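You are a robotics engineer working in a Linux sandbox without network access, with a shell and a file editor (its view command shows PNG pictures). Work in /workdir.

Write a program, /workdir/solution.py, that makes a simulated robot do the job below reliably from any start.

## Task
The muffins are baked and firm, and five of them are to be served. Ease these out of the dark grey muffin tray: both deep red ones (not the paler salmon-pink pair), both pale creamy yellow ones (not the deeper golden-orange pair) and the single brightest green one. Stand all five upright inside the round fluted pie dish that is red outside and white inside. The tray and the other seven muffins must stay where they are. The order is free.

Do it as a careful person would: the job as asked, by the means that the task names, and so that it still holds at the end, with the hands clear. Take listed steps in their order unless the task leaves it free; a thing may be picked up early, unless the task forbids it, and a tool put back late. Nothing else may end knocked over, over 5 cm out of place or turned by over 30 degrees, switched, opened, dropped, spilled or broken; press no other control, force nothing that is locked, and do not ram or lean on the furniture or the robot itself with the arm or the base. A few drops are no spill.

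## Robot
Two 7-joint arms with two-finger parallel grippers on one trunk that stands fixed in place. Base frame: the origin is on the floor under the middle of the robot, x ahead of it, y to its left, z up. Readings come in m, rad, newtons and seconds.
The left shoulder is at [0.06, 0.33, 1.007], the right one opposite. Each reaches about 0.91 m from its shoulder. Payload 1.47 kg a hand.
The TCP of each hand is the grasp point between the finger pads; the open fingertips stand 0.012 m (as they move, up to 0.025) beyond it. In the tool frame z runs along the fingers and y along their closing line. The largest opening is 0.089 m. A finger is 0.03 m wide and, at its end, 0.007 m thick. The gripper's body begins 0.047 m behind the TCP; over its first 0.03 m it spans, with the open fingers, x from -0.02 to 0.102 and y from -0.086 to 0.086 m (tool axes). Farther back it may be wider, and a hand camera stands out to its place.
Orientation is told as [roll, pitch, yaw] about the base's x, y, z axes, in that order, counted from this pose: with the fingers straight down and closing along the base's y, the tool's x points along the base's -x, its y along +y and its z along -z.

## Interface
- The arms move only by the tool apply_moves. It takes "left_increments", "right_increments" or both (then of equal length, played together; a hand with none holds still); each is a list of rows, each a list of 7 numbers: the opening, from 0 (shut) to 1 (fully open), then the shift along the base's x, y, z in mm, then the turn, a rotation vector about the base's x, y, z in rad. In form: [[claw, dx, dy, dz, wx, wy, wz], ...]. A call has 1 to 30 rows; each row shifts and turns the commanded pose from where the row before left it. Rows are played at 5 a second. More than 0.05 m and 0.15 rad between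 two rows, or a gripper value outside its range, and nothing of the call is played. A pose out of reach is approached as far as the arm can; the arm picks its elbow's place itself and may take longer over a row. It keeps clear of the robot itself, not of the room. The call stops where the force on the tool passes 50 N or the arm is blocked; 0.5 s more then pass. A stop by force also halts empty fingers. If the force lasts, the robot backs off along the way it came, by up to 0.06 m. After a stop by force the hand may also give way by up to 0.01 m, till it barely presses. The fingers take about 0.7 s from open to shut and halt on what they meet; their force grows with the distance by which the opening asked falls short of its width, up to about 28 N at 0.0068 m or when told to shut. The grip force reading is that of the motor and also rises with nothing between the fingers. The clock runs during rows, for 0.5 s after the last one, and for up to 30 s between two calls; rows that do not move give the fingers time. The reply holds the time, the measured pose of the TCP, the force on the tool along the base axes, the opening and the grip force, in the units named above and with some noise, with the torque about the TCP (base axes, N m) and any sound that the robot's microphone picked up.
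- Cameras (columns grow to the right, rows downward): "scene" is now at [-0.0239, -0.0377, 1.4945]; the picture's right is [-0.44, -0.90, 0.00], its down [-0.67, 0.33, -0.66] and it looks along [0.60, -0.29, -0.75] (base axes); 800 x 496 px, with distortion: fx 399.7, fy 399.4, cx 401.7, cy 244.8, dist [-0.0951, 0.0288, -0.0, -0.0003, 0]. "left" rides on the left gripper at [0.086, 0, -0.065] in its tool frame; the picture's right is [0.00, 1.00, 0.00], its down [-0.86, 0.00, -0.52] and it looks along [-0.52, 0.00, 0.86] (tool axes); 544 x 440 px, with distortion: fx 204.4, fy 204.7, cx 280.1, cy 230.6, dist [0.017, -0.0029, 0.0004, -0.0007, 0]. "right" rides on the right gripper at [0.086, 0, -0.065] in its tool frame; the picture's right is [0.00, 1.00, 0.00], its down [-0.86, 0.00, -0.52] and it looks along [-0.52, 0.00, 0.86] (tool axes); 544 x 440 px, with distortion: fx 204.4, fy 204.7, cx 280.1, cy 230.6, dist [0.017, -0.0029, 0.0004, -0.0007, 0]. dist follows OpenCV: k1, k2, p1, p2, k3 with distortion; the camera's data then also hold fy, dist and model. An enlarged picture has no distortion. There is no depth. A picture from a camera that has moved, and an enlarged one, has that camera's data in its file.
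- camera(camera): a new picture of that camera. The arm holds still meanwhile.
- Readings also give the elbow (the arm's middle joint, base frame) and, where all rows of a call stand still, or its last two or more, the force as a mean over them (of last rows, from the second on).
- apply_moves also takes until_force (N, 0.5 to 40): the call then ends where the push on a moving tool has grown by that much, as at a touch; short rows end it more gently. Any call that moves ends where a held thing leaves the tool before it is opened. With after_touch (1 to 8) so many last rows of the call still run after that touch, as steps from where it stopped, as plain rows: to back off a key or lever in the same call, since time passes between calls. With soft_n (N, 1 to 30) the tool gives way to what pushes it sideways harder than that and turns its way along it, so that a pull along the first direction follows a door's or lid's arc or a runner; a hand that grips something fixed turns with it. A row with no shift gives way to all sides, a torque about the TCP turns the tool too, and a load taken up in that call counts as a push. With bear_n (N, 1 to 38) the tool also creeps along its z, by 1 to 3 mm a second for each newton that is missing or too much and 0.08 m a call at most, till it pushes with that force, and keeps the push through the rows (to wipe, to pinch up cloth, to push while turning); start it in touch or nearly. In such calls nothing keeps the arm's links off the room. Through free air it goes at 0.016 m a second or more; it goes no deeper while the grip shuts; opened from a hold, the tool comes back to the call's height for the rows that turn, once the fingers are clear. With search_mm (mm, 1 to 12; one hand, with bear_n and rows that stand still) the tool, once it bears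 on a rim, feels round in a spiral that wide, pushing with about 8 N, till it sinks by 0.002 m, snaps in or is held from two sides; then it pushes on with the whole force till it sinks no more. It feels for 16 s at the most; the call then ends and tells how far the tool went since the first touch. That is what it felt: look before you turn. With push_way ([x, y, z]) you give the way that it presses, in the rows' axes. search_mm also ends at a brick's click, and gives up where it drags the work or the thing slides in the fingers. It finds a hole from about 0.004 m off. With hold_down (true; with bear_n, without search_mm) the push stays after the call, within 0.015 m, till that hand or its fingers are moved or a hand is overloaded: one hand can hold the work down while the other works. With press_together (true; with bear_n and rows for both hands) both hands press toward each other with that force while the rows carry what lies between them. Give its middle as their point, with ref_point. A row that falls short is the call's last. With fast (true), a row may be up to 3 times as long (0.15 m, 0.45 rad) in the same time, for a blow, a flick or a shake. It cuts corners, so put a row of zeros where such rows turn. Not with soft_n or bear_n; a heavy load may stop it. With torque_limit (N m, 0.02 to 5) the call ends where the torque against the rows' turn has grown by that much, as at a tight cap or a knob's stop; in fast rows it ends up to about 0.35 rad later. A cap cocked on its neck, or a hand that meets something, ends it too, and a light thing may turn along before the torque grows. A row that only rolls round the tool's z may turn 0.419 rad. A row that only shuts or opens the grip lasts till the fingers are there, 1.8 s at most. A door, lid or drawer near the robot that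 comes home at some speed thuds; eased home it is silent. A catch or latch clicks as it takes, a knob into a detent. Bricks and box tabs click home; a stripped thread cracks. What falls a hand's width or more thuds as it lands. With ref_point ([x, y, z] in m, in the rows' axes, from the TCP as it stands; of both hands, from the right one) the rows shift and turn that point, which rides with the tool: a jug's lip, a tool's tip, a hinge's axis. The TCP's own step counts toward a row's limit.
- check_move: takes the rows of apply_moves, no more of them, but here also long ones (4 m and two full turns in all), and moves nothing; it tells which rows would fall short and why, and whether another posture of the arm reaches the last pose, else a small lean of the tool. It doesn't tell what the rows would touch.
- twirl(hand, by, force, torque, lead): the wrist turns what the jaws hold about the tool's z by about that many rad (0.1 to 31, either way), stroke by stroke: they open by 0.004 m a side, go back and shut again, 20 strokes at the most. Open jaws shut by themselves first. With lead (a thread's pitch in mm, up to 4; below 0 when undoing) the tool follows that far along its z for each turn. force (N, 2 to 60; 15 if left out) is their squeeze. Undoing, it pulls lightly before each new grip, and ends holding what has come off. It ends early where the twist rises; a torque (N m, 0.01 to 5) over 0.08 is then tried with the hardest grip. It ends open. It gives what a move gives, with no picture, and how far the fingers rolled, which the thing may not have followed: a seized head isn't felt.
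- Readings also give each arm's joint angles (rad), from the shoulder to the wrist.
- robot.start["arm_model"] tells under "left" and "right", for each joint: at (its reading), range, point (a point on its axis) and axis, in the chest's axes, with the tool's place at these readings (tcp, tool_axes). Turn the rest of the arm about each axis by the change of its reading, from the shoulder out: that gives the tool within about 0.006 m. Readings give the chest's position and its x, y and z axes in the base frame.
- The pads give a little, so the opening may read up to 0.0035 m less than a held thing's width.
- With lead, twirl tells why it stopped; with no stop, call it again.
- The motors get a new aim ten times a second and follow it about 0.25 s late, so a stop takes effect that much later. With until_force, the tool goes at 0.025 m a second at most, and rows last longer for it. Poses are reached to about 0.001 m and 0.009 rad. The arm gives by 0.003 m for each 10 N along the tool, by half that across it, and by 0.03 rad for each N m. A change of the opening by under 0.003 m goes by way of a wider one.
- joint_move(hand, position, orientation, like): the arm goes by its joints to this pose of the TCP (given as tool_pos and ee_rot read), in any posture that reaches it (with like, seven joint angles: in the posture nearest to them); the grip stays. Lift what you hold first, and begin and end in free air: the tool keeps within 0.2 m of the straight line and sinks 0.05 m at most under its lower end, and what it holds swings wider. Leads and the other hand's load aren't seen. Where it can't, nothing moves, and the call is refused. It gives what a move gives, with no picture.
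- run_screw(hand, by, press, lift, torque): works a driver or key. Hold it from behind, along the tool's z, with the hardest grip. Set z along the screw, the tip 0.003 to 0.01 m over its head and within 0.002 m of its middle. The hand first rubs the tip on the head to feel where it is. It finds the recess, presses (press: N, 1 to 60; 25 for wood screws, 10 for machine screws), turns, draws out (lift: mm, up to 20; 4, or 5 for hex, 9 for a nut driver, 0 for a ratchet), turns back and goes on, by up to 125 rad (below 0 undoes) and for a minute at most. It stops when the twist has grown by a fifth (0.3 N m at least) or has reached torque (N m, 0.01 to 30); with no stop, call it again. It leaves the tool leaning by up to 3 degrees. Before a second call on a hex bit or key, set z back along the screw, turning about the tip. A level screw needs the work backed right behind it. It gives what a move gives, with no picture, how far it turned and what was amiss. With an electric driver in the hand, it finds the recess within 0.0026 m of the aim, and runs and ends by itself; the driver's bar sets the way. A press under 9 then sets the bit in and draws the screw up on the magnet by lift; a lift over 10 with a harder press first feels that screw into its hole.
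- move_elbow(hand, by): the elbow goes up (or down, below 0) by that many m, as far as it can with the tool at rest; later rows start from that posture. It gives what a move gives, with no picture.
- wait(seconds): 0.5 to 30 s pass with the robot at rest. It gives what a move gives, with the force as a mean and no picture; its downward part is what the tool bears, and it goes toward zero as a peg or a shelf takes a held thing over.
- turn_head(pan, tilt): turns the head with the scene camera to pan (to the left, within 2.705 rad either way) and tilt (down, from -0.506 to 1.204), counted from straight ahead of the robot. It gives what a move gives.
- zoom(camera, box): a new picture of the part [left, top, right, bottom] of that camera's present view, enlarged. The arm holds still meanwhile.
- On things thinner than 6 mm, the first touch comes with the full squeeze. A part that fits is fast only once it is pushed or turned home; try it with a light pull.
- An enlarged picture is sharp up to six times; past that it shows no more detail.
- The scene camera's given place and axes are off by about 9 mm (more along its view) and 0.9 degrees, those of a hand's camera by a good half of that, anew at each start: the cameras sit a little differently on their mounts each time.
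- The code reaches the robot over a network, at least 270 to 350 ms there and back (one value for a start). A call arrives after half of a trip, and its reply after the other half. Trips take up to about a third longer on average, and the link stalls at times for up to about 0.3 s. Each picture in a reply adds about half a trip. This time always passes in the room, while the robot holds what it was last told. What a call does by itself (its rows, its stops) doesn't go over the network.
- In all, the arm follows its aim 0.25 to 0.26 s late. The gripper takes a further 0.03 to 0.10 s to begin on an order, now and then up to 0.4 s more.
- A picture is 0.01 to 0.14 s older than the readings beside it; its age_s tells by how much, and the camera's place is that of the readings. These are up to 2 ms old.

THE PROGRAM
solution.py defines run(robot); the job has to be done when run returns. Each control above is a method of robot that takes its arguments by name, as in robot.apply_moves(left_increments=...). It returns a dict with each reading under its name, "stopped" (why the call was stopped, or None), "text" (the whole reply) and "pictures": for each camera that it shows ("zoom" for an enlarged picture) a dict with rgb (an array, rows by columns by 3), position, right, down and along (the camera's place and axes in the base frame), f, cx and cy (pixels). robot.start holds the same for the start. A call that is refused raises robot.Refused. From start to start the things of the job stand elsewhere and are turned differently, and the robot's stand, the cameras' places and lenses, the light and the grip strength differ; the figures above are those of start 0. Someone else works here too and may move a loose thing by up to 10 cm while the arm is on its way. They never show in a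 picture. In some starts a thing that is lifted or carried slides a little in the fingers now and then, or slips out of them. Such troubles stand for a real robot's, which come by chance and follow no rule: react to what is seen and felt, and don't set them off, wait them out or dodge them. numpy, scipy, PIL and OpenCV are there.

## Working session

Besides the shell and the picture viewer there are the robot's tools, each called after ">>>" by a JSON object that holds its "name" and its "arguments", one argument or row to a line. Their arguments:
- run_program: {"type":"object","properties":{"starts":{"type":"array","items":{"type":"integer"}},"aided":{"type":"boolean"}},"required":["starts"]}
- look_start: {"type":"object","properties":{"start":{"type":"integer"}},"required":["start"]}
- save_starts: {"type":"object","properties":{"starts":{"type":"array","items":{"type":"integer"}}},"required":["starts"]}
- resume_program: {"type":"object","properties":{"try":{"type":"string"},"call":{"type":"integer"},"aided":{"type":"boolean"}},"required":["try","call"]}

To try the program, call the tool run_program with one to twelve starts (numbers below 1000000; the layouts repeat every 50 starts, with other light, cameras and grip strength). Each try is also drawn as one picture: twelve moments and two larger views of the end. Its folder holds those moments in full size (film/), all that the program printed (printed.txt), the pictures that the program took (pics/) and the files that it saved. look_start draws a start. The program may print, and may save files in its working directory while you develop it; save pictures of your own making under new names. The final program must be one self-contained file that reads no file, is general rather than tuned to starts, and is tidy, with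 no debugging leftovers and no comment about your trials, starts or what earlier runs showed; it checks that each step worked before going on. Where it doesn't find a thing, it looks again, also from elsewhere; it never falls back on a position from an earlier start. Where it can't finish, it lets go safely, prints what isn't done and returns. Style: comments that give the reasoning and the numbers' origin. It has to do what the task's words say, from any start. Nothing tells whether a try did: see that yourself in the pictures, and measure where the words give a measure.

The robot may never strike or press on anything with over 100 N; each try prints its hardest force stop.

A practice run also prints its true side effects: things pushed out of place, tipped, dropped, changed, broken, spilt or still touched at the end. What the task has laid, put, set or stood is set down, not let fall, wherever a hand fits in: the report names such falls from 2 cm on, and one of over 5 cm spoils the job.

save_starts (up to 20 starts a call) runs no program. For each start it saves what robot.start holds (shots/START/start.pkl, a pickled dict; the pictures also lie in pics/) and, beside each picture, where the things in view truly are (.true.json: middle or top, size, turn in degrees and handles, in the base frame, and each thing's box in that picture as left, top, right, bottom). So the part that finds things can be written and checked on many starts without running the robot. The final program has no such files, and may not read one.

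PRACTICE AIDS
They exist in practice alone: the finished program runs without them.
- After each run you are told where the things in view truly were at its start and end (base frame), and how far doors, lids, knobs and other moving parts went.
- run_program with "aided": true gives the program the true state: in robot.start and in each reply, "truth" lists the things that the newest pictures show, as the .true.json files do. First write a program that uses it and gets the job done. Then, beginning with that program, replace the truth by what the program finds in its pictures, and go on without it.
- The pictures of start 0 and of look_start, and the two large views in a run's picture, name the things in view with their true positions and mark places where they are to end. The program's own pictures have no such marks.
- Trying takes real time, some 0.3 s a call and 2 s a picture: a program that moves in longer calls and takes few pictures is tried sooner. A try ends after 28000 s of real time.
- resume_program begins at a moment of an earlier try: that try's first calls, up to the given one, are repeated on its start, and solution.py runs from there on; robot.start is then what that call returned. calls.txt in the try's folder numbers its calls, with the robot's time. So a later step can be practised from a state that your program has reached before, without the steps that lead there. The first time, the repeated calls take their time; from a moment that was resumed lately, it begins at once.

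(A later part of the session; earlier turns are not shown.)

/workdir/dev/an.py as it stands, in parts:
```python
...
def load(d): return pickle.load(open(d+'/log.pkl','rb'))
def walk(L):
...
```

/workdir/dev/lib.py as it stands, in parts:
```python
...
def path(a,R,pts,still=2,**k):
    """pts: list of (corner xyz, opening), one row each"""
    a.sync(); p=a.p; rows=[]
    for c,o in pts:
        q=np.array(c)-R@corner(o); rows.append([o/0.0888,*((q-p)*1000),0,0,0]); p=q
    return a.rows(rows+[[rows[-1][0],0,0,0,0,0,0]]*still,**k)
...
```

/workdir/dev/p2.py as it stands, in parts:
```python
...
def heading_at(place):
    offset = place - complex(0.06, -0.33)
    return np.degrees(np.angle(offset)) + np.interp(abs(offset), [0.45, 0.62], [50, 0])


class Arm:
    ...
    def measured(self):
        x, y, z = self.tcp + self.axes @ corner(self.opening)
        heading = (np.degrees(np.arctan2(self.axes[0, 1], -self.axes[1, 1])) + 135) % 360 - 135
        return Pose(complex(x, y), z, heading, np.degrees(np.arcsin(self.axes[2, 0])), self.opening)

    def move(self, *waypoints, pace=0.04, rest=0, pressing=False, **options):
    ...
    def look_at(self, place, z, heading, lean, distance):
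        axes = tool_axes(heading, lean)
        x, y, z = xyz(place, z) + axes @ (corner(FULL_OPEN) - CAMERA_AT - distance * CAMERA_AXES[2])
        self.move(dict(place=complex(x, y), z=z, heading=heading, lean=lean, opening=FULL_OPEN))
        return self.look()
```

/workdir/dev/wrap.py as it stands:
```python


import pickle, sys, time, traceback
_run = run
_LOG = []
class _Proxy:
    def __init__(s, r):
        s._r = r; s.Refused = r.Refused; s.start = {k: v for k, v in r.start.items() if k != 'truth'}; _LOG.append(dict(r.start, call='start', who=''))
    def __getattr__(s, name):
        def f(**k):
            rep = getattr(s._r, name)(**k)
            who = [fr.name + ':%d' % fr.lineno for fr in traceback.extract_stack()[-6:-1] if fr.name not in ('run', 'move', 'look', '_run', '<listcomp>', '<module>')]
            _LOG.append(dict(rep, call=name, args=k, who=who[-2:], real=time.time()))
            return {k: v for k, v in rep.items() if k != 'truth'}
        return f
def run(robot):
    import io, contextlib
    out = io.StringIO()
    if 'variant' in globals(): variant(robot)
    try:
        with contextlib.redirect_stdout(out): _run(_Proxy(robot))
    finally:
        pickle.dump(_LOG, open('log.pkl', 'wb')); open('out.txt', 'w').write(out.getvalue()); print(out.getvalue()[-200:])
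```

```bash
cd /workdir && for f in dev/e5.py dev/e6.py dev/e7.py dev/e8.py; do echo "=== $f"; cat $f | cut -c1-220; done | head -220; for d in runs/00[4-9]* runs/010_start1 runs/010_start3; do echo "-- $d"; tail -5 $d/printed.txt | cut -c1-250; done
```

```text
=== dev/e5.py
def run(robot):
    a=Arm(robot)
    a.go([0.47,-0.3,1.15],lean(110,0))
    a.go([0.47,-0.3,1.15],lean(45,20))
    robot.camera(camera='right')
    V=[((0.519,-0.288),40,[(0.996,0.062),(0.993,0.058),(0.990,0.054),(0.987,0.050),(0.987,0.046)]),
       ((0.519,-0.372),40,[(0.996,0.062),(0.993,0.056),(0.990,0.056),(0.987,0.052),(0.984,0.048),(0.984,0.044),(0.984,0.040)]),
       ((0.436,-0.288),0,[(0.996,0.062),(0.995,0.054),(0.993,0.050),(0.990,0.046),(0.988,0.042),(0.988,0.038)])]
    for (x,y),th,seq in V:
        R=lean(45,th)
        goc(a,[x,y,1.04],R,0.064); goc(a,[x,y,1.002],R,0.064,still=2); sh(a,'over')
        for z,o in seq:
            path(a,R,[([x,y,z],o)],still=3); sh(a,'%.3f %.3f'%(z,o)); st(a,(x,y))
        r=robot.zoom(camera='right',box=[170,170,390,350])
        a.rows([[a.claw,0,0,2,0,0,0]]*7+[[a.claw,0,0,0,0,0,0]]*2); sh(a,'lift 14'); st(a,(x,y))
        a.rows([[a.claw,0,0,5,0,0,0]]*6+[[a.claw,0,0,0,0,0,0]]*2); sh(a,'lift 44'); st(a,(x,y))
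        r=robot.zoom(camera='right',box=[170,170,390,350]); st(a,(x,y))
        a.rows([[a.claw,0,0,-5,0,0,0]]*7)
        a.grip(0.72,3)
        goc(a,[x,y,1.04],R,0.064)
=== dev/e6.py
def run(robot):
    try: run2(robot)
    finally: save('log',LOG)
def run2(robot):
    T0=time.time()
    a=Arm(robot)
    S=robot.start['truth']
    tin=np.array([t for t in S if t['name']=='muffin tin'][0]['centre'])
    dish=np.array([t for t in S if t['name']=='pie dish'][0]['top'])
    LOG.append(dict(robot.start,tag='start'))
    a.go([tin[0]-0.04,tin[1],1.17],lean(120,15),step=0.045,astep=0.149); sh(a); print(time.time()-T0); snap(a,'s1')
    a.go([tin[0]-0.03,tin[1]-0.03,1.15],lean(50,31),step=0.045,astep=0.149); sh(a); print(time.time()-T0); snap(a,'s2')
    V=[('red muffin',0,40,[(0.996,0.062),(0.993,0.058),(0.990,0.054),(0.987,0.050)],0.049),
       ('red muffin',1,45,[(0.996,0.062),(0.993,0.058),(0.990,0.054),(0.987,0.051),(0.984,0.048)],0.045),
       ('yellow muffin',0,45,[(0.996,0.062),(0.993,0.058),(0.990,0.054),(0.987,0.051),(0.984,0.048),(0.981,0.046)],0.045),
       ('yellow muffin',1,45,[(0.996,0.062),(0.993,0.058),(0.990,0.055),(0.987,0.053),(0.984,0.051),(0.981,0.049)],0.045),
       ('bright green muffin',0,45,[(0.996,0.062),(0.993,0.058),(0.990,0.054),(0.987,0.051),(0.984,0.048),(0.981,0.046),(0.978,0.044)],0.042)]
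    M={}
    for t in LOG[-1]['truth']: M.setdefault(t['name'],[]).append(t.get('centre'))
    az=np.degrees(np.arctan2(dish[1]+0.33,dish[0]-0.06))
    psd=az+np.interp(np.hypot(dish[1]+0.33,dish[0]-0.06),[0.45,0.62],[50,0])
    for k,(nm,i,th,seq,oc) in enumerate(V):
        x,y,_=sorted(M[nm],key=lambda c:c[1])[i]
        x,y,_=near(a.last,(x,y))['centre'] if k==0 else (x,y,0)
        R=lean(50,th)
        goc(a,[x,y,1.04],R,0.066,step=0.045,astep=0.149); sh(a,'hover'); d=snap(a,'hover%d'%k)
        x,y,_=near(d,(x,y))['centre']
        goc(a,[x,y,1.002],R,0.064,step=0.02); sh(a,'over')
        path(a,R,[([x,y,z],o) for z,o in seq],still=1); sh(a,'in'); st(a,(x,y))
        if seq[-1][1]-oc>0.0015: path(a,R,[([x,y,seq[-1][0]],oc)],still=1); sh(a,'shut'); st(a,(x,y))
        a.rows([[a.claw,0,0,4,0,0,0]]*5+[[a.claw,0,0,10,0,0,0]]*4); sh(a,'lift'); st(a,(x,y)); print(time.time()-T0)
        d=snap(a,'held%d'%k)
        rel=cpos(a)[2]-near(d,(x,y))['centre'][2]; print('REL',round(rel,4))
        if rel>0.02: continue
        R=lean(psd,th)
        goc(a,[dish[0],dish[1],1.045],R,oc,step=0.04,astep=0.14); sh(a,'dish'); d=snap(a,'dish%d'%k); st(a,cpos(a))
        dd=[t for t in d['truth'] if t['name']=='pie dish']; print(dd if k==0 else ''); dish=np.array(dd[0].get('top',dd[0].get('centre')))
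        an=np.radians(psd+[0,72,-72,144,-144][k]); q=dish[:2]+0.063*np.array([np.cos(an),np.sin(an)])
        goc(a,[*q,1.03],R,oc); goc(a,[*q,0.98],R,oc,step=0.02); sh(a,'low'); st(a,q)
        touch(a,0.02,f=1.5,step=2); st(a,q)
        a.grip(0.066/0.0888,2); sh(a,'open'); st(a,q)
        goc(a,[*q,1.06],R,0.066,step=0.02); st(a,q); snap(a,'placed%d'%k); print(time.time()-T0)
    goc(a,[dish[0],dish[1],1.13],lean(psd,31),0.0888); snap(a,'end'); snap(a,'endz',[190,140,370,300])
    save('log',LOG)
=== dev/e7.py
def run(robot):
    T0=time.time()
    V={1:'A',3:'B',6:'C',8:'E',9:'F',10:'J5',14:'J8',16:'K'}
    v=V[which(robot,V)]; print('VARIANT',v)
    a=Arm(robot)
    tin=np.array([t for t in robot.start['truth'] if t['name']=='muffin tin'][0]['centre'])
    a.go([tin[0]-0.03,tin[1]-0.03,1.15],lean(50,31),step=0.045,astep=0.149); robot.camera(camera='right')
    def info(tag,xy):
        t=near(a.last,xy); u=[u for u in a.last['truth'] if u['name']=='muffin tin'][0]; c=cpos(a); l=a.last
        print('%-7s cz %.4f F %s o %.4f gf %.1f | m %s top %.3f REL %.1f | tin %s %s %s'%(tag,c[2],l['right_wrist_force'],a.opening,l['right_gripper_force'],np.round((np.array(t['centre'])-[*xy,0])*1000).astype(int),t['t
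    for dx,dy in [(-0.0835,0.042),(-0.0835,0.126),(0,-0.042)]:
        x,y,_=near(a.last,tin[:2]+[dx,dy])['centre'] if 'truth' in a.last else (0,0,0)
        th=30 if v=='F' else 45
        R=lean(50,th); h=np.array([np.cos(np.radians(50)),np.sin(np.radians(50)),0]); C=lambda z,f=0: np.array([x,y,z])+f*h
        goc(a,C(1.03),R,0.064,step=0.045,astep=0.149,still=1); goc(a,C(1.001),R,0.060 if v[0]=='J' else 0.064,step=0.015,still=1); print(near(a.last,(x,y))['name'])
        wide=[(0.996,0.061),(0.993,0.061),(0.991,0.0575),(0.988,0.0575),(0.986,0.054),(0.984,0.054),(0.982,0.0505),(0.981,0.0505)]
        if v in 'AFE':
            for rep in range(2 if v=='E' else 1):
                if rep: 
                    path(a,R,[(C(0.986),0.044),(C(0.991),0.044),(C(0.994),0.044),(C(0.998),0.064),(C(1.0),0.064)]); info('out',(x,y))
                path(a,R,[(C(z),o) for z,o in wide]); info('in',(x,y))
                path(a,R,[(C(0.981),0.044)]); info('shut',(x,y))
        elif v=='K':
            for z,o in wide[1::2]:
                path(a,R,[(C(z),o)],still=3); info('in',(x,y))
            path(a,R,[(C(0.979),0.047)],still=3); info('in',(x,y))
            path(a,R,[(C(0.979),0.040)]); info('shut',(x,y))
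        elif v=='B':
            for z,o,roll in [(0.995,0.061,6),(0.993,0.0575,-6),(0.990,0.054,6),(0.987,0.054,-6),(0.985,0.0505,5),(0.982,0.0505,0)]:
                R2=Rot.from_rotvec(h*np.radians(roll)).as_matrix()@R
                goc(a,C(z),R2,o,still=1,astep=0.11)
            info('in',(x,y))
            path(a,R,[(C(0.981),0.044)]); info('shut',(x,y))
        elif v=='C':
            path(a,R,[(C(1.0,-0.012),0.056),(C(0.996,-0.012),0.056),(C(0.994,-0.012),0.052),(C(0.991,-0.011),0.052),(C(0.989,-0.009),0.0485)]); info('in',(x,y))
            path(a,R,[(C(0.987,-0.006),0.0485),(C(0.985,-0.003),0.0485),(C(0.983,0),0.0485),(C(0.982,0.003),0.0485)]); info('in',(x,y))
            path(a,R,[(C(0.981,0.003),0.044)]); info('shut',(x,y))
        elif v[0]=='J':
            rows=[]
            for o,n in [(0.060,5),(0.0567,4),(0.0534,4),(0.050,4)]: rows+=[[o/0.0888,0,0,0,0,0,0]]*n
            r=a.rows(rows,bear_n=int(v[1]),push_way=[0,0,-1]); info('in',(x,y)); print([l for l in r['text'].split('\n') if ':' not in l or 'bear' in l or 'crept' in l])
            a.rows([[0.044/0.0888,0,0,0,0,0,0]]*3); info('shut',(x,y))
        a.rows([[a.claw,0,0,4,0,0,0]]*5+[[a.claw,0,0,10,0,0,0]]*2); info('lift',(x,y))
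        a.grip(a.claw,8); info('hold',(x,y))
        a.rows([[a.claw,0,0,-7,0,0,0]]*4+[[0.064/0.0888,0,0,0,0,0,0]]*2+[[0.064/0.0888,0,0,12,0,0,0]]*3); print('real',time.time()-T0)
    goc(a,[tin[0]-0.04,tin[1]+0.04,1.07],lean(50,31),0.0888); robot.camera(camera='right')
=== dev/e8.py
def snap(a,tag,cam='right'):
    r=a.r.camera(camera=cam)
    d=dict(a.last); d.update(r); d['tag']=tag; LOG.append(d); return d
def view(a,t,psi,th,dist=0.26,o=0.0888):
    R=lean(psi,th); cam=np.array(t)-R@np.array([-0.518,0,0.8555])*dist
    a.go(cam-R@np.array([0.086,0,-0.065]),R,claw=o/0.0888,step=0.045,astep=0.149)
    if a.last['stopped']: sh(a,'STOP')
def run(robot):
    try: run2(robot)
    finally: save('log',LOG)
def run2(robot):
    a=Arm(robot)
    S=robot.start['truth']
    tin=np.array([t for t in S if t['name']=='muffin tin'][0]['centre']); tin[2]=0.997
    LOG.append(dict(robot.start,tag='start'))
    for k,(psi,th) in enumerate([(175,5),(112,18),(50,31)]):
        view(a,tin,psi,th); snap(a,'v%d'%k)
    robot.turn_head(pan=-0.8,tilt=0.7); d=snap(a,'scene','scene')
    dish=[t for t in d['truth']+S if t['name']=='pie dish'][0]; dish=np.array(dish.get('top',dish.get('centre')))
    R=lean(50,45)
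    for k,(dx,dy) in enumerate([(-0.0835,0.126),(0,-0.042)]):
        goc(a,[tin[0]+dx,tin[1]+dy,1.04],R,0.064,step=0.045,astep=0.149); snap(a,'hover%d'%k)
    az=np.degrees(np.arctan2(dish[1]+0.33,dish[0]-0.06))
    psd=az+np.interp(np.hypot(dish[1]+0.33,dish[0]-0.06),[0.45,0.62],[50,0])
    goc(a,[dish[0],dish[1],1.05],lean(psd,45),0.044,step=0.045,astep=0.149); snap(a,'dishlow')
    view(a,[dish[0],dish[1],0.985],psd,35,0.25); snap(a,'dish'); print(a.last['right_elbow'])
-- runs/004_start7
  touch t 83.1 pos [0.4773, -0.3324, 1.0214] rot [0.0, 0.003, 0.001] F [-0.2, 0.0, -0.8] T [-0.01, 0.01, -0.02] open 0.0001 gf 21.4 stop None []
yellow top
  touch t 91.4 pos [0.5199, -0.2869, 1.029] rot [-0.003, -0.004, 0.002] F [1.1, 1.3, 0.9] T [0.03, 0.01, -0.02] open 0.0001 gf 21.8 stop None []
flat diag
  touch t 101.6 pos [0.5193, -0.2888, 1.0141] rot [0.004, 0.0, 0.78] F [0.4, 0.0, -0.1] T [-0.03, -0.03, -0.01] open 0.0759 gf 0.3 stop None []
-- runs/005_start7
lift 10 t 68.1 pos [0.5179, -0.3714, 1.0612] rot [0.005, 0.002, 0.777] F [0.1, 0.4, -0.5] T [0.02, 0.0, 0.0] open 0.0545 gf 0.1 stop None []
{'name': 'bright green muffin', 'centre': [0.54, -0.353, 0.989], 'corners': [[0.569, -0.352, 0.996], [0.537, -0.323, 0.996], [0.511, -0.353, 0.996], [0.541, -0.381, 0.996]], 'top_z': 1.007}
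lift 40 t 71.1 pos [0.518, -0.3706, 1.0907] rot [0.005, 0.0, 0.777] F [0.3, -0.6, 0.5] T [0.01, -0.01, 0.01] open 0.0545 gf 0.1 stop None []
{'name': 'bright green muffin', 'centre': [0.54, -0.353, 0.989], 'corners': [[0.569, -0.352, 0.996], [0.537, -0.323, 0.996], [0.511, -0.353, 0.996], [0.541, -0.381, 0.996]], 'top_z': 1.007}
down t 74.7 pos [0.5184, -0.3716, 1.0562] rot [0.005, 0.002, 0.778] F [-0.8, 0.0, -0.9] T [0.0, 0.01, -0.02] open 0.0545 gf 0.0 stop None []
-- runs/006_start7
 touch     t 80.6 cor [ 0.5185 -0.2879  0.9941] F [0.8, -0.8, 0.6] open 0.056 gf 0.1 elb [ 0.01 -0.43  1.29] stopped in row 12 (right hand): the force on the tool changed by as mu
{'name': 'yellow muffin', 'centre': [0.518, -0.286, 0.987], 'corners': [[0.547, -0.289, 0.994], [0.522, -0.257, 0.994], [0.49, -0.28, 0.994], [0.513, -0.315, 0.994]], 'top_z': 1.006}
shut       t 82.8 cor [ 0.5188 -0.2873  0.9941] F [-0.4, 1.0, 0.7] open 0.0492 gf 1.0 elb [ 0.01 -0.42  1.28] 
lift 10    t 85.0 cor [ 0.5194 -0.2873  1.0037] F [1.2, 0.0, -0.5] open 0.049 gf 0.1 elb [ 0.01 -0.43  1.28] 
{'name': 'yellow muffin', 'centre': [0.518, -0.286, 0.989], 'corners': [[0.547, -0.289, 0.996], [0.522, -0.257, 0.996], [0.49, -0.28, 0.996], [0.514, -0.315, 0.996]], 'top_z': 1.008}
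-- runs/007_start7
lift 14    t 72.3 cor [ 0.4352 -0.2886  0.9977] F [0.2, 0.3, 1.2] open 0.0381 gf 2.0 elb [ 0.03 -0.37  1.3 ] 
       red muffin [0.435, -0.289, 0.988] rimz [0.994, 0.995, 0.995, 0.995] top 1.006 tin [([0.518, -0.33, 0.982], 0)]
lift 44    t 73.8 cor [ 0.4354 -0.2892  1.0067] F [0.3, -1.0, 0.6] open 0.0374 gf 0.1 elb [ 0.03 -0.37  1.3 ] stopped in row 4 (right hand): the held thing left the tool; the comma
       red muffin [0.435, -0.289, 0.989] rimz [0.995, 0.996, 0.996, 0.995] top 1.006 tin [([0.518, -0.33, 0.982], 0)]
       red muffin [0.435, -0.289, 0.989] rimz [0.995, 0.996, 0.996, 0.995] top 1.006 tin [([0.518, -0.33, 0.982], 0)]
-- runs/008_start12
  File "solution.py", line 98, in run
    for t in LOG[-1]['truth']: M.setdefault(t['name'],[]).append(t['centre'])
                                                                 ~^^^^^^^^^^
KeyError: 'centre'
-- runs/008_start7
  File "solution.py", line 98, in run
    for t in LOG[-1]['truth']: M.setdefault(t['name'],[]).append(t['centre'])
                                                                 ~^^^^^^^^^^
KeyError: 'centre'
-- runs/009_start12
       bright green muffin [0.442, -0.493, 0.965] rimz [0.973, 0.972, 0.972, 0.972] top 0.984 tin []
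   snap placed4 real 2.2 ['stopped', 'taken', 'truth', 'pictures'] 5
387.06214118003845
   snap end real 2.3 ['stopped', 'taken', 'truth', 'pictures'] 5
   snap endz real 2.0 ['stopped', '2.77 times; it has an f, cx and cy of its own', 'truth', 'pictures'] 5
-- runs/009_start7
       bright green muffin [0.412, -0.875, 0.965] rimz [0.972, 0.973, 0.972, 0.966] top 0.984 tin []
   snap placed4 real 2.1 ['stopped', 'taken', 'truth', 'pictures'] 5
430.009152173996
   snap end real 1.9 ['stopped', 'taken', 'truth', 'pictures'] 5
   snap endz real 2.2 ['stopped', '2.77 times; it has an f, cx and cy of its own', 'truth', 'pictures'] 5
-- runs/010_start1
in      cz 0.9855 F [-1.4, 1.4, 4.4] o 0.0494 gf 1.3 | m [  1   0 986] top 1.005 REL -0.5 | tin [-3  1 -1] 0 
shut    cz 0.9822 F [0.9, 0.8, 6.6] o 0.0428 gf 3.2 | m [  1   0 985] top 1.004 REL -2.8 | tin [-3  1 -1] 0 
lift    cz 1.0181 F [0.8, 0.9, -0.6] o 0.0421 gf 2.1 | m [   0   -1 1016] top 1.035 REL 2.1 | tin [-3  1  0] 0 
hold    cz 1.0180 F [-0.1, 0.3, 0.0] o 0.0421 gf 1.5 | m [   0   -1 1015] top 1.034 REL 3.0 | tin [-3  1  0] 0 
real 245.7181797027588
-- runs/010_start3
in      cz 0.9829 F [1.4, 0.7, 5.1] o 0.0499 gf 0.0 | m [  0  -1 985] top 1.003 REL -2.1 | tin [-3  1 -2] 0 
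shut    cz 0.9816 F [1.3, 0.2, 6.5] o 0.0441 gf 2.6 | m [ -1  -2 985] top 1.004 REL -3.4 | tin [-3  1 -2] 0 
lift    cz 1.0182 F [-0.3, -0.5, -1.0] o 0.0436 gf 1.9 | m [  -4   -2 1016] top 1.035 REL 2.2 | tin [-3  1  0] 0 
hold    cz 1.0181 F [0.1, -0.3, -1.3] o 0.0436 gf 1.8 | m [  -4   -2 1015] top 1.034 REL 3.1 | tin [-3  1  0] 0 
real 316.6227641105652
```

View /workdir/runs/013_start2/film.png

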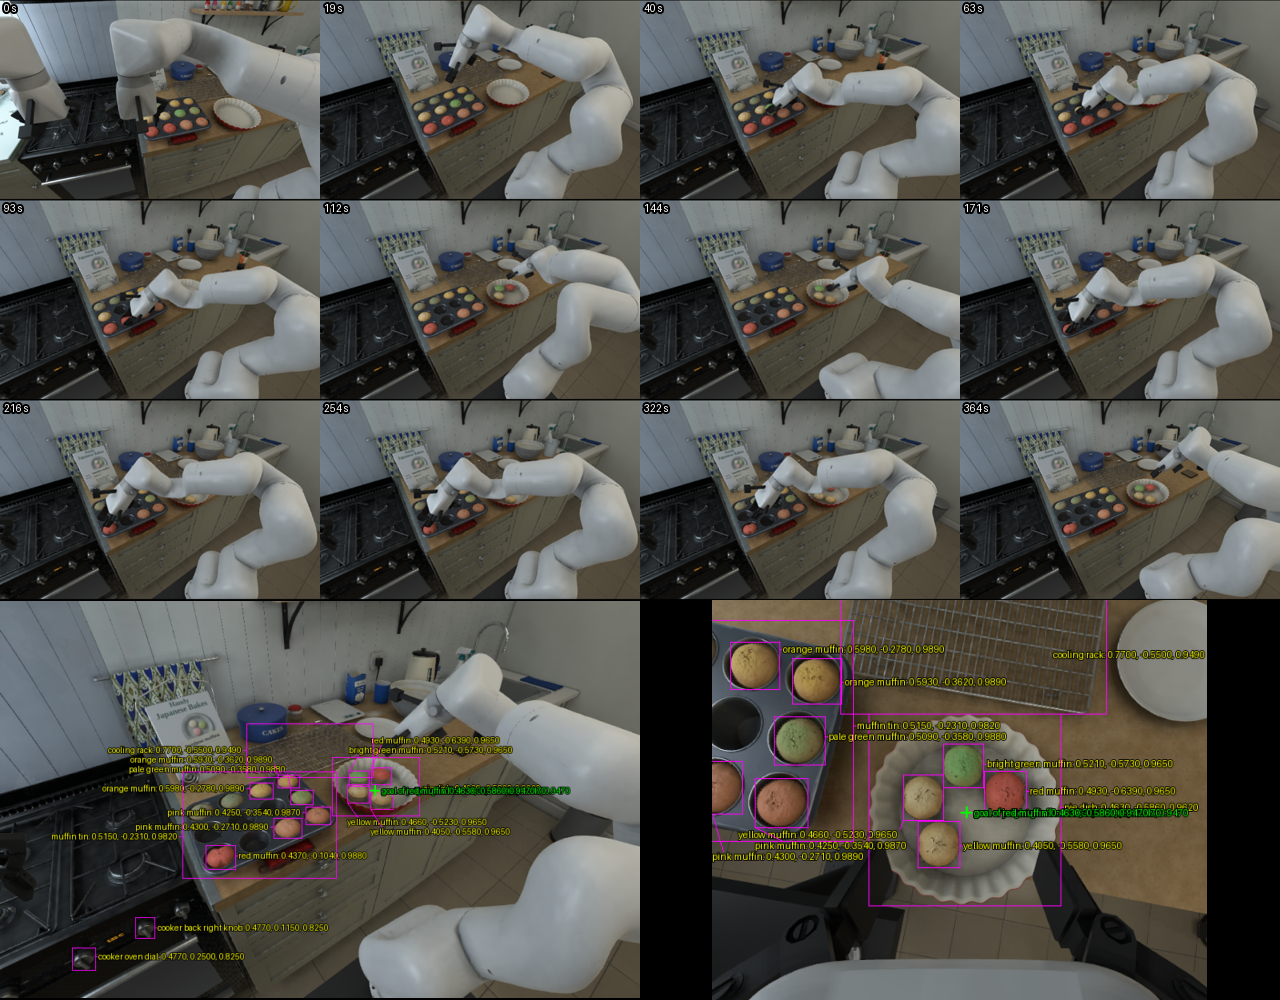

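```bash
cd /workdir && for d in runs/010_*; do echo "-- $d"; grep -E "^(VARIANT|shut|lift|hold|red|bright|yellow)" $d/printed.txt | cut -c1-120 | sed 's/ \+/ /g'; done
```

```text
-- runs/010_start1
VARIANT A
red muffin
shut cz 0.9828 F [0.1, -0.7, 7.0] o 0.0426 gf 3.4 | m [ 0 -1 985] top 1.003 REL -2.2 | tin [0 0 0] 0 
lift cz 1.0173 F [0.5, -0.6, -0.8] o 0.0418 gf 1.6 | m [ 0 0 1015] top 1.033 REL 2.3 | tin [0 0 0] 0 
hold cz 1.0170 F [-0.7, 0.8, -0.1] o 0.0418 gf 1.9 | m [ 0 0 1014] top 1.032 REL 3.0 | tin [0 0 0] 0 
red muffin
shut cz 0.9809 F [0.2, 0.2, 4.4] o 0.0429 gf 3.0 | m [ 0 0 983] top 1.001 REL -2.1 | tin [-2 1 1] 2 
lift cz 1.0174 F [1.1, -0.2, -0.4] o 0.0416 gf 1.8 | m [ -1 -1 1015] top 1.032 REL 2.4 | tin [-2 0 0] 0 
hold cz 1.0179 F [0.0, -0.4, 0.1] o 0.0416 gf 1.1 | m [ -1 -1 1015] top 1.032 REL 2.9 | tin [-2 0 0] 0 
bright green muffin
shut cz 0.9822 F [0.9, 0.8, 6.6] o 0.0428 gf 3.2 | m [ 1 0 985] top 1.004 REL -2.8 | tin [-3 1 -1] 0 
lift cz 1.0181 F [0.8, 0.9, -0.6] o 0.0421 gf 2.1 | m [ 0 -1 1016] top 1.035 REL 2.1 | tin [-3 1 0] 0 
hold cz 1.0180 F [-0.1, 0.3, 0.0] o 0.0421 gf 1.5 | m [ 0 -1 1015] top 1.034 REL 3.0 | tin [-3 1 0] 0 
-- runs/010_start10
VARIANT J5
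red muffin
shut cz 0.9851 F [-1.2, 0.2, 4.0] o 0.0426 gf 3.1 | m [ 0 0 987] top 1.005 REL -1.9 | tin [0 0 0] 0 
lift cz 1.0236 F [-0.5, -0.9, -0.5] o 0.0421 gf 2.1 | m [ 1 1 1020] top 1.039 REL 3.6 | tin [0 0 0] 0 
hold cz 1.0236 F [-0.2, -0.6, -0.8] o 0.0421 gf 2.2 | m [ 1 1 1020] top 1.039 REL 3.6 | tin [0 0 0] 0 
red muffin
shut cz 0.9851 F [-0.2, -0.2, 3.8] o 0.0426 gf 2.4 | m [ -1 1 986] top 1.004 REL -0.9 | tin [0 0 1] 0 
lift cz 1.0018 F [0.2, 0.6, 0.9] o 0.0441 gf 0.1 | m [ 1 2 988] top 1.005 REL 13.8 | tin [0 0 0] 0 stopped in row 
hold cz 1.0013 F [-0.5, -0.1, -0.2] o 0.0441 gf 0.0 | m [ 1 2 988] top 1.005 REL 13.3 | tin [0 0 0] 0 
bright green muffin
shut cz 0.9870 F [-0.8, -0.5, 5.0] o 0.0426 gf 2.3 | m [ 1 0 987] top 1.006 REL -0.0 | tin [1 0 0] 0 
lift cz 1.0262 F [0.2, -0.5, -0.2] o 0.0422 gf 1.4 | m [ 1 0 1022] top 1.041 REL 4.2 | tin [1 0 0] 0 
hold cz 1.0259 F [1.1, 0.4, -0.3] o 0.0422 gf 1.7 | m [ 1 0 1021] top 1.040 REL 4.9 | tin [1 0 0] 0 
-- runs/010_start14
VARIANT J8
red muffin
shut cz 0.9790 F [0.8, 1.5, 7.5] o 0.0427 gf 4.1 | m [ 2 0 982] top 1.000 REL -3.0 | tin [ 0 0 -4] 0 
lift cz 1.0141 F [0.5, -0.1, -0.8] o 0.0417 gf 2.4 | m [ 1 0 1013] top 1.031 REL 1.1 | tin [0 0 0] 0 
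hold cz 1.0141 F [0.0, -0.2, 0.3] o 0.0417 gf 2.1 | m [ 1 0 1012] top 1.031 REL 2.1 | tin [0 0 0] 0 
red muffin
shut cz 0.9740 F [0.1, 0.2, 5.6] o 0.0414 gf 3.3 | m [ 0 0 974] top 0.991 REL -0.0 | tin [-2 0 2] 6 
lift cz 1.0077 F [-0.8, 0.0, 0.4] o 0.0407 gf 2.1 | m [ 0 0 1004] top 1.022 REL 3.7 | tin [-1 -1 0] 0 
hold cz 1.0079 F [0.1, 0.0, -0.7] o 0.0407 gf 1.6 | m [ 1 0 1003] top 1.021 REL 4.9 | tin [-1 -1 0] 0 
bright green muffin
shut cz 0.9803 F [-0.1, 1.2, 6.9] o 0.0419 gf 3.0 | m [ -1 1 984] top 1.003 REL -3.7 | tin [-1 -1 -3] 0 
lift cz 1.0179 F [-0.4, 0.1, -0.9] o 0.0412 gf 2.3 | m [ 0 2 1018] top 1.037 REL -0.1 | tin [-1 -1 0] 0 
hold cz 1.0177 F [-0.6, -0.3, -0.4] o 0.0412 gf 2.8 | m [ 0 2 1017] top 1.036 REL 0.7 | tin [-1 -1 0] 0 
-- runs/010_start16
VARIANT K
red muffin
shut cz 0.9791 F [-0.7, -1.6, 10.5] o 0.0411 gf 3.6 | m [ 0 -1 982] top 1.000 REL -2.9 | tin [ 0 0 -4] 0 
lift cz 1.0124 F [0.4, -0.9, -0.1] o 0.0405 gf 2.1 | m [ -1 0 1010] top 1.028 REL 2.4 | tin [0 0 0] 0 
hold cz 1.0121 F [0.2, 0.2, -0.4] o 0.0398 gf 2.0 | m [ -1 0 1009] top 1.027 REL 3.1 | tin [0 0 0] 0 
red muffin
shut cz 0.9788 F [-0.9, 0.0, 4.8] o 0.0410 gf 3.2 | m [ -1 1 980] top 0.998 REL -1.2 | tin [-2 0 4] 4 
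lift cz 1.0165 F [0.4, -0.5, -0.6] o 0.0407 gf 1.8 | m [ -1 0 1013] top 1.031 REL 3.5 | tin [-1 0 0] 0 
hold cz 1.0163 F [0.1, -0.5, 0.5] o 0.0407 gf 1.5 | m [ -2 0 1012] top 1.030 REL 4.3 | tin [-1 0 0] 0 
bright green muffin
shut cz 0.9792 F [-1.4, -0.6, 7.2] o 0.0414 gf 4.2 | m [ -1 -1 982] top 1.001 REL -2.8 | tin [-3 0 -4] 0 
lift cz 1.0134 F [-0.8, 0.5, -1.1] o 0.0409 gf 1.9 | m [ -2 1 1011] top 1.031 REL 2.4 | tin [-3 1 0] 0 
hold cz 1.0135 F [0.4, 0.5, 0.4] o 0.0409 gf 2.1 | m [ -2 1 1011] top 1.030 REL 2.5 | tin [-3 1 0] 0 
-- runs/010_start3
VARIANT B
red muffin
shut cz 0.9817 F [0.9, 0.1, 5.2] o 0.0444 gf 3.3 | m [ 1 -1 985] top 1.002 REL -3.3 | tin [ 0 0 -2] 0 
lift cz 1.0200 F [1.0, 0.6, 0.8] o 0.0439 gf 2.0 | m [ -1 0 1019] top 1.037 REL 1.0 | tin [0 0 0] 0 
hold cz 1.0195 F [0.5, 0.6, 0.5] o 0.0439 gf 1.8 | m [ -2 0 1018] top 1.036 REL 1.5 | tin [0 0 0] 0 
red muffin
shut cz 0.9813 F [-0.4, -0.7, 4.2] o 0.0435 gf 2.2 | m [ -2 -1 981] top 0.998 REL 0.3 | tin [-3 2 4] 4 
lift cz 1.0185 F [0.3, 0.4, -0.8] o 0.0433 gf 1.1 | m [ -2 -2 1013] top 1.031 REL 5.5 | tin [-2 1 0] 0 
hold cz 1.0184 F [0.2, 0.3, 0.5] o 0.0433 gf 1.8 | m [ -2 -2 1013] top 1.030 REL 5.4 | tin [-2 1 0] 0 
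bright green muffin
shut cz 0.9816 F [1.3, 0.2, 6.5] o 0.0441 gf 2.6 | m [ -1 -2 985] top 1.004 REL -3.4 | tin [-3 1 -2] 0 
lift cz 1.0182 F [-0.3, -0.5, -1.0] o 0.0436 gf 1.9 | m [ -4 -2 1016] top 1.035 REL 2.2 | tin [-3 1 0] 0 
hold cz 1.0181 F [0.1, -0.3, -1.3] o 0.0436 gf 1.8 | m [ -4 -2 1015] top 1.034 REL 3.1 | tin [-3 1 0] 0 
-- runs/010_start6
VARIANT C
red muffin
shut cz 0.9812 F [-3.5, -2.8, 6.3] o 0.0446 gf 3.0 | m [ 6 6 985] top 1.003 REL -3.8 | tin [ 1 1 -2] 0 
lift cz 1.0188 F [-0.2, 0.0, -0.6] o 0.0431 gf 0.8 | m [ 6 6 1014] top 1.037 REL 4.8 | tin [1 1 0] 0 
hold cz 1.0182 F [0.1, 0.2, -0.3] o 0.0431 gf 0.9 | m [ 6 6 1011] top 1.036 REL 7.2 | tin [1 1 0] 0 
red muffin
shut cz 0.9813 F [0.5, -1.5, 3.9] o 0.0437 gf 1.4 | m [ 8 8 981] top 0.999 REL 0.3 | tin [-5 1 2] 3 
lift cz 1.0199 F [-0.3, 0.5, 0.5] o 0.0433 gf 0.1 | m [ 10 4 988] top 1.005 REL 31.9 | tin [-4 1 0] 0 
hold cz 1.0199 F [-0.6, -0.2, 0.3] o 0.0433 gf 0.1 | m [ 10 4 988] top 1.005 REL 31.9 | tin [-4 1 0] 0 
bright green muffin
shut cz 0.9818 F [-3.1, -3.6, 6.2] o 0.0444 gf 2.9 | m [ 4 5 985] top 1.005 REL -3.2 | tin [-5 2 -2] 0 
lift cz 1.0188 F [0.4, 0.9, -0.1] o 0.0440 gf 0.0 | m [ 5 5 997] top 1.026 REL 21.8 | tin [-5 2 0] 0 stopped in 
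hold cz 1.0187 F [-0.8, 0.2, -0.4] o 0.0440 gf 0.1 | m [ 5 5 997] top 1.026 REL 21.7 | tin [-5 2 0] 0 
-- runs/010_start8
VARIANT E
red muffin
shut cz 0.9824 F [0.4, -0.8, 8.0] o 0.0421 gf 3.7 | m [ 1 -1 985] top 1.003 REL -2.6 | tin [ 0 0 -1] 0 
shut cz 0.9816 F [-1.1, 1.0, 5.1] o 0.0423 gf 2.8 | m [ 0 -1 985] top 1.003 REL -3.4 | tin [-2 1 -2] 0 
lift cz 1.0197 F [0.2, 0.3, -0.2] o 0.0419 gf 2.1 | m [ 1 -1 1019] top 1.037 REL 0.7 | tin [-2 1 0] 0 
hold cz 1.0194 F [0.4, 0.7, -0.7] o 0.0419 gf 1.5 | m [ 1 -1 1018] top 1.036 REL 1.4 | tin [-2 1 0] 0 
red muffin
shut cz 0.9812 F [1.1, -0.9, 4.5] o 0.0432 gf 2.5 | m [ 1 1 983] top 1.000 REL -1.8 | tin [-2 0 2] 2 
shut cz 0.9816 F [-0.7, -0.1, 4.8] o 0.0433 gf 2.5 | m [ -2 -1 984] top 1.002 REL -2.4 | tin [-3 1 0] 1 
lift cz 1.0187 F [0.0, 0.9, 0.0] o 0.0428 gf 1.8 | m [ -2 -1 1017] top 1.035 REL 1.7 | tin [-3 1 0] 0 
hold cz 1.0185 F [-0.2, 0.6, 0.0] o 0.0428 gf 1.5 | m [ -2 -1 1016] top 1.034 REL 2.5 | tin [-3 1 0] 0 
bright green muffin
shut cz 0.9821 F [-0.3, -0.1, 6.6] o 0.0423 gf 3.4 | m [ 0 0 985] top 1.004 REL -2.9 | tin [-3 0 -1] 0 
shut cz 0.9821 F [-0.6, 0.8, 4.1] o 0.0427 gf 2.5 | m [ -1 0 985] top 1.004 REL -2.9 | tin [-5 1 -1] 0 
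lift cz 1.0193 F [0.1, -0.8, -0.4] o 0.0422 gf 1.9 | m [ -1 0 1019] top 1.038 REL 0.3 | tin [-5 1 0] 0 
hold cz 1.0191 F [-0.8, 0.0, 0.6] o 0.0422 gf 1.8 | m [ -1 0 1018] top 1.037 REL 1.1 | tin [-5 1 0] 0 
-- runs/010_start9
VARIANT F
red muffin
shut cz 0.9826 F [-0.8, 0.5, 6.0] o 0.0447 gf 2.0 | m [ 0 0 984] top 1.002 REL -1.4 | tin [ 0 0 -2] 0 
lift cz 1.0178 F [-0.1, 0.7, 0.1] o 0.0442 gf 1.0 | m [ 0 -1 1014] top 1.032 REL 3.8 | tin [0 0 0] 0 
hold cz 1.0177 F [-0.5, 0.2, -0.4] o 0.0442 gf 1.1 | m [ 0 -1 1014] top 1.031 REL 3.7 | tin [0 0 0] 0 
red muffin
shut cz 0.9805 F [-0.7, 0.8, 4.1] o 0.0447 gf 3.2 | m [ -1 0 981] top 0.998 REL -0.5 | tin [-1 1 3] 3 
lift cz 1.0182 F [-0.2, 0.8, -0.6] o 0.0436 gf 1.5 | m [ -1 0 1014] top 1.032 REL 4.2 | tin [-1 0 0] 0 
hold cz 1.0185 F [-0.2, -0.2, -0.8] o 0.0436 gf 1.2 | m [ -1 0 1014] top 1.032 REL 4.5 | tin [-1 0 0] 0 
bright green muffin
shut cz 0.9828 F [0.5, 0.3, 6.7] o 0.0447 gf 2.9 | m [ 0 -1 985] top 1.004 REL -2.2 | tin [-2 1 -1] 0 
lift cz 1.0170 F [0.2, 0.0, -0.7] o 0.0445 gf 0.6 | m [ -2 0 1014] top 1.033 REL 3.0 | tin [-2 1 0] 0 
hold cz 1.0166 F [-1.4, -0.2, -0.4] o 0.0445 gf 1.2 | m [ -2 0 1013] top 1.032 REL 3.6 | tin [-2 1 0] 0 
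```

```bash
cd /workdir && python - <<'E'
import sys,glob; sys.path.insert(0,'dev')
from an import *
for dr in sorted(glob.glob('runs/012_*')):
    L=load(dr); W=list(walk(L)); print(dr, end=' ')
    for k,(i,d,l,c,m,tin) in enumerate(W):
        if d['call']=='apply_moves' and m and 0.038<l['right_opening']<0.0465 and c[2]<0.99 and c[2]>0.975 and l['right_wrist_force'][2]>2.5:
            nx=W[k+1]
            mf=d.get('right_mean force',l['right_wrist_force'])
            print('\n  ',i,m['name'][:3],'head %.0f'%((np.degrees(l['right_ee_rot'][2])+180)),'off',np.round((np.array(m['centre'])-c)*1000,0),'cz%.4f'%c[2],'Fz',mf[2],'o',l['right_opening'],'tilt',tin['tilt'],'-> %.0f'%((nx[3][2]-nx[4]['centre'][2])*1000),end='') if m['name'][:3]!='yel' else None
    print()
E
```

```text
runs/012_start0 
   19 red head 69 off [0. 1. 1.] cz0.9807 Fz 4.64 o 0.0427 tilt 3 -> 3
   51 red head 56 off [1. 0. 2.] cz0.9829 Fz 6.69 o 0.0438 tilt 0 -> 4
   83 bri head 41 off [ 0. -0.  1.] cz0.9811 Fz 6.96 o 0.0415 tilt 4 -> 3
runs/012_start1 
   19 red head 75 off [-0.  0.  1.] cz0.9818 Fz 4.29 o 0.0412 tilt 2 -> 4
   57 red head 64 off [2. 1. 1.] cz0.9845 Fz 5.96 o 0.0416 tilt 0 -> 5
   100 bri head 50 off [-0. -2. -0.] cz0.9842 Fz 6.2 o 0.0414 tilt 5 -> 6
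runs/012_start10 
   19 red head 75 off [0. 1. 2.] cz0.9827 Fz 4.45 o 0.0431 tilt 1 -> 2
   57 red head 64 off [ 1. -1.  3.] cz0.9820 Fz 5.4 o 0.0427 tilt 0 -> 2
   89 bri head 48 off [ 0. -1.  1.] cz0.9829 Fz 3.99 o 0.0425 tilt 4 -> 2
runs/012_start12 
   19 red head 72 off [0. 0. 2.] cz0.9825 Fz 4.42 o 0.0414 tilt 2 -> 3
   57 red head 80 off [-0. -1.  2.] cz0.9841 Fz 5.53 o 0.0428 tilt 0 -> 3
   95 bri head 58 off [-0. -1.  1.] cz0.9831 Fz 5.4 o 0.0442 tilt 5 -> 4
runs/012_start16 
   19 red head 70 off [-0.  2.  1.] cz0.9818 Fz 4.78 o 0.0442 tilt 2 -> 4
   57 red head 62 off [1. 1. 2.] cz0.9831 Fz 6.39 o 0.0448 tilt 0 -> 4
   95 bri head 33 off [-0. -0.  1.] cz0.9817 Fz 6.19 o 0.0448 tilt 4 -> 5
runs/012_start27 
   19 red head 42 off [-1. -0.  1.] cz0.9815 Fz 4.95 o 0.0446 tilt 2 -> 4
   57 red head 50 off [ 1. -1.  3.] cz0.9818 Fz 6.92 o 0.0448 tilt 0 -> 2
   95 bri head 27 off [-1. -2.  1.] cz0.9816 Fz 5.97 o 0.0451 tilt 4 -> 3
runs/012_start3 
   19 red head 75 off [-1.  0.  1.] cz0.9822 Fz 4.79 o 0.044 tilt 2 -> 4
   57 red head 64 off [ 1. -0.  3.] cz0.9812 Fz 7.59 o 0.0441 tilt 0 -> 3
   100 bri head 49 off [-1. -2. -0.] cz0.9842 Fz 5.7 o 0.0436 tilt 4 -> 6
runs/012_start36 
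   19 red head 71 off [-1. -0. -2.] cz0.9824 Fz 4.86 o 0.0445 tilt 3 -> 7
   57 red head 80 off [0. 0. 2.] cz0.9841 Fz 5.54 o 0.0437 tilt 0 -> 4
   95 bri head 58 off [ 0. -1.  1.] cz0.9826 Fz 6.29 o 0.0449 tilt 4 -> 3
runs/012_start4 
   19 red head 69 off [-1.  1.  1.] cz0.9808 Fz 4.38 o 0.0446 tilt 2 -> 3
   57 red head 57 off [1. 1. 3.] cz0.9822 Fz 7.01 o 0.0447 tilt 0 -> 3
   95 bri head 42 off [-1. -0.  2.] cz0.9813 Fz 5.94 o 0.0443 tilt 4 -> 3
runs/012_start7 
   19 red head 69 off [-0.  1.  0.] cz0.9828 Fz 4.5 o 0.0431 tilt 2 -> 5
   57 red head 57 off [1. 2. 2.] cz0.9836 Fz 6.11 o 0.0436 tilt 0 -> 4
   95 bri head 41 off [-0. -2.  1.] cz0.9820 Fz 6.29 o 0.0441 tilt 4 -> 3
```

```bash
cd /workdir && cat > dev/e9.py <<'E'


ENTRY = [(1, 61), (4, 61), (6, 57.5), (9, 57.5), (11, 54), (13, 54), (15, 50.5), (16, 50.5), (16, 50.5)]
SQ = [(18, 44)] * 3
def saw(seq, du=0, dv=0, first=2):
    out = []
    for k, s in enumerate(seq):
        sg = 0 if k < first else (1 if (k // 2) % 2 else -1)
        out.append((s[0], s[1], sg * du, sg * dv))
    return out
dbl = lambda seq: [s for s in seq for _ in (0, 1)]
VAR = {
 'base': ENTRY + SQ,
 'res1': ENTRY + SQ + [(16, 51)] * 3 + SQ,
 'res2': ENTRY + SQ + ([(14, 53)] * 3 + [(16, 49.5), (17, 49.5)] + SQ) * 2,
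 'sawu': saw(dbl(ENTRY), du=3, first=8) + [(16, 50.5)] + SQ,
 'sawv': saw(dbl(ENTRY), dv=2, first=8) + [(16, 50.5)] + SQ,
 'slow': dbl(ENTRY) + [(17, 47.3)] * 3 + SQ,
 'deep': [(d * 1.25, o) for d, o in ENTRY] + [(22, 44)] * 3,
 'p47': ENTRY + [(17, 47)] * 3,
 'p40': ENTRY + SQ + [(18, 40)] * 3,
 'wide': [(1, 58), (4, 58), (7, 58), (9, 58), (11, 54.5), (13, 54.5), (14, 54.5), (14, 54.5)] + [(16, 44), (17, 44), (17, 44), (17, 44)],
 'shal': [(1, 61), (3, 61), (5, 57.5), (7, 57.5), (9, 54), (11, 54), (13, 50.5), (14, 50.5), (14, 50.5)] + [(15, 44)] * 3,
}
PLAN = [('base', None), ('base', 50), ('base', 28), ('res1', None), ('res1', 50), ('res2', 50), ('sawu', 50), ('sawv', 50), ('slow', 50),
        ('deep', 50), ('p47', 50), ('p40', 50), ('wide', 50), ('shal', 50), ('base', 62), ('base', 40), ('base', None), ('base', 50)]

def run(robot):
    arm = Arm(robot); top = 0.997
    last = lambda: _LOG[-1]
    def truth(name): return [t for t in last()['truth'] if t['name'] == name]
    tin = complex(*[t for t in _LOG[0]['truth'] if t['name'] == 'muffin tin'][0]['centre'][:2])
    arm.look_at(tin, top, 120, 15, 0.27)
    arm.look_at(tin, top, heading_at(tin), 31, 0.29)
    red = lambda: max(truth('red muffin'), key=lambda t: t['centre'][1])
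    rng = np.random.default_rng(int(_LOG[0]['left_tool_pos'][2] * 1e4))
    for k in rng.permutation(len(PLAN)):
        name, h = PLAN[k]
        place = complex(*red()['centre'][:2])
        head = h or heading_at(place)
        arm.move(dict(place=place, z=top + 0.04, heading=head, lean=45, opening=0.064))
        if last()['right_elbow'][2] < 1.1: print(name, h, 'elbow low', last()['right_elbow']); continue
        place = complex(*red()['centre'][:2]); z0 = red()['centre'][2]
        arm.move(dict(place=place, z=top + 0.004), pace=0.015, rest=1)
        e = np.exp(1j * np.radians(head)); m = arm.measured(); err = (m.place - place) / e * 1000
        rows = [dict(z=top - s[0] / 1000, opening=s[1] / 1000, place=place + (complex(*s[2:]) * e / 1000 if len(s) > 2 else 0)) for s in VAR[name]]
        ok = arm.move(*rows, pressing=True)
        m = arm.measured(); rel0 = (m.z - red()['centre'][2]) * 1000; F = last()['right_wrist_force'][2]; tilt = truth('muffin tin')[0]['tilt']; cz = m.z
        ok = arm.move(dict(z=top, pace=0.0045), dict(z=top + 0.030, pace=0.01), rest=4)
        m = arm.measured(); rel = (m.z - red()['centre'][2]) * 1000; up = red()['centre'][2] - z0
        print('R %s %s head %.0f z0 %.3f err %.1f %.1f cz %.4f F %.1f tilt %d rel0 %.1f rel %.1f up %.3f g %.1f elb %.2f' % (name, h, head, z0, err.real, err.imag, cz, F, tilt, rel0, rel, up, arm.grip, last()['right_elbow'][2]))
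        if up > 0.01: arm.move(dict(z=top - 0.003, pace=0.008))
        arm.move(dict(opening=0.06), {}, dict(z=top + 0.02, opening=0.064, pace=0.012))
    arm.move(dict(z=top + 0.1))
E
sed -i 's/if .variant. in globals(): variant(robot)/pass/' dev/wrap.py; sed -i 's/print(out.getvalue()\[-200:\])/print(out.getvalue()[-120:])/' dev/wrap.py
cat dev/p1.py dev/p2.py dev/e9.py dev/wrap.py > solution.py && python -c "import ast;ast.parse(open('solution.py').read())"
```

```text
(no output)
```

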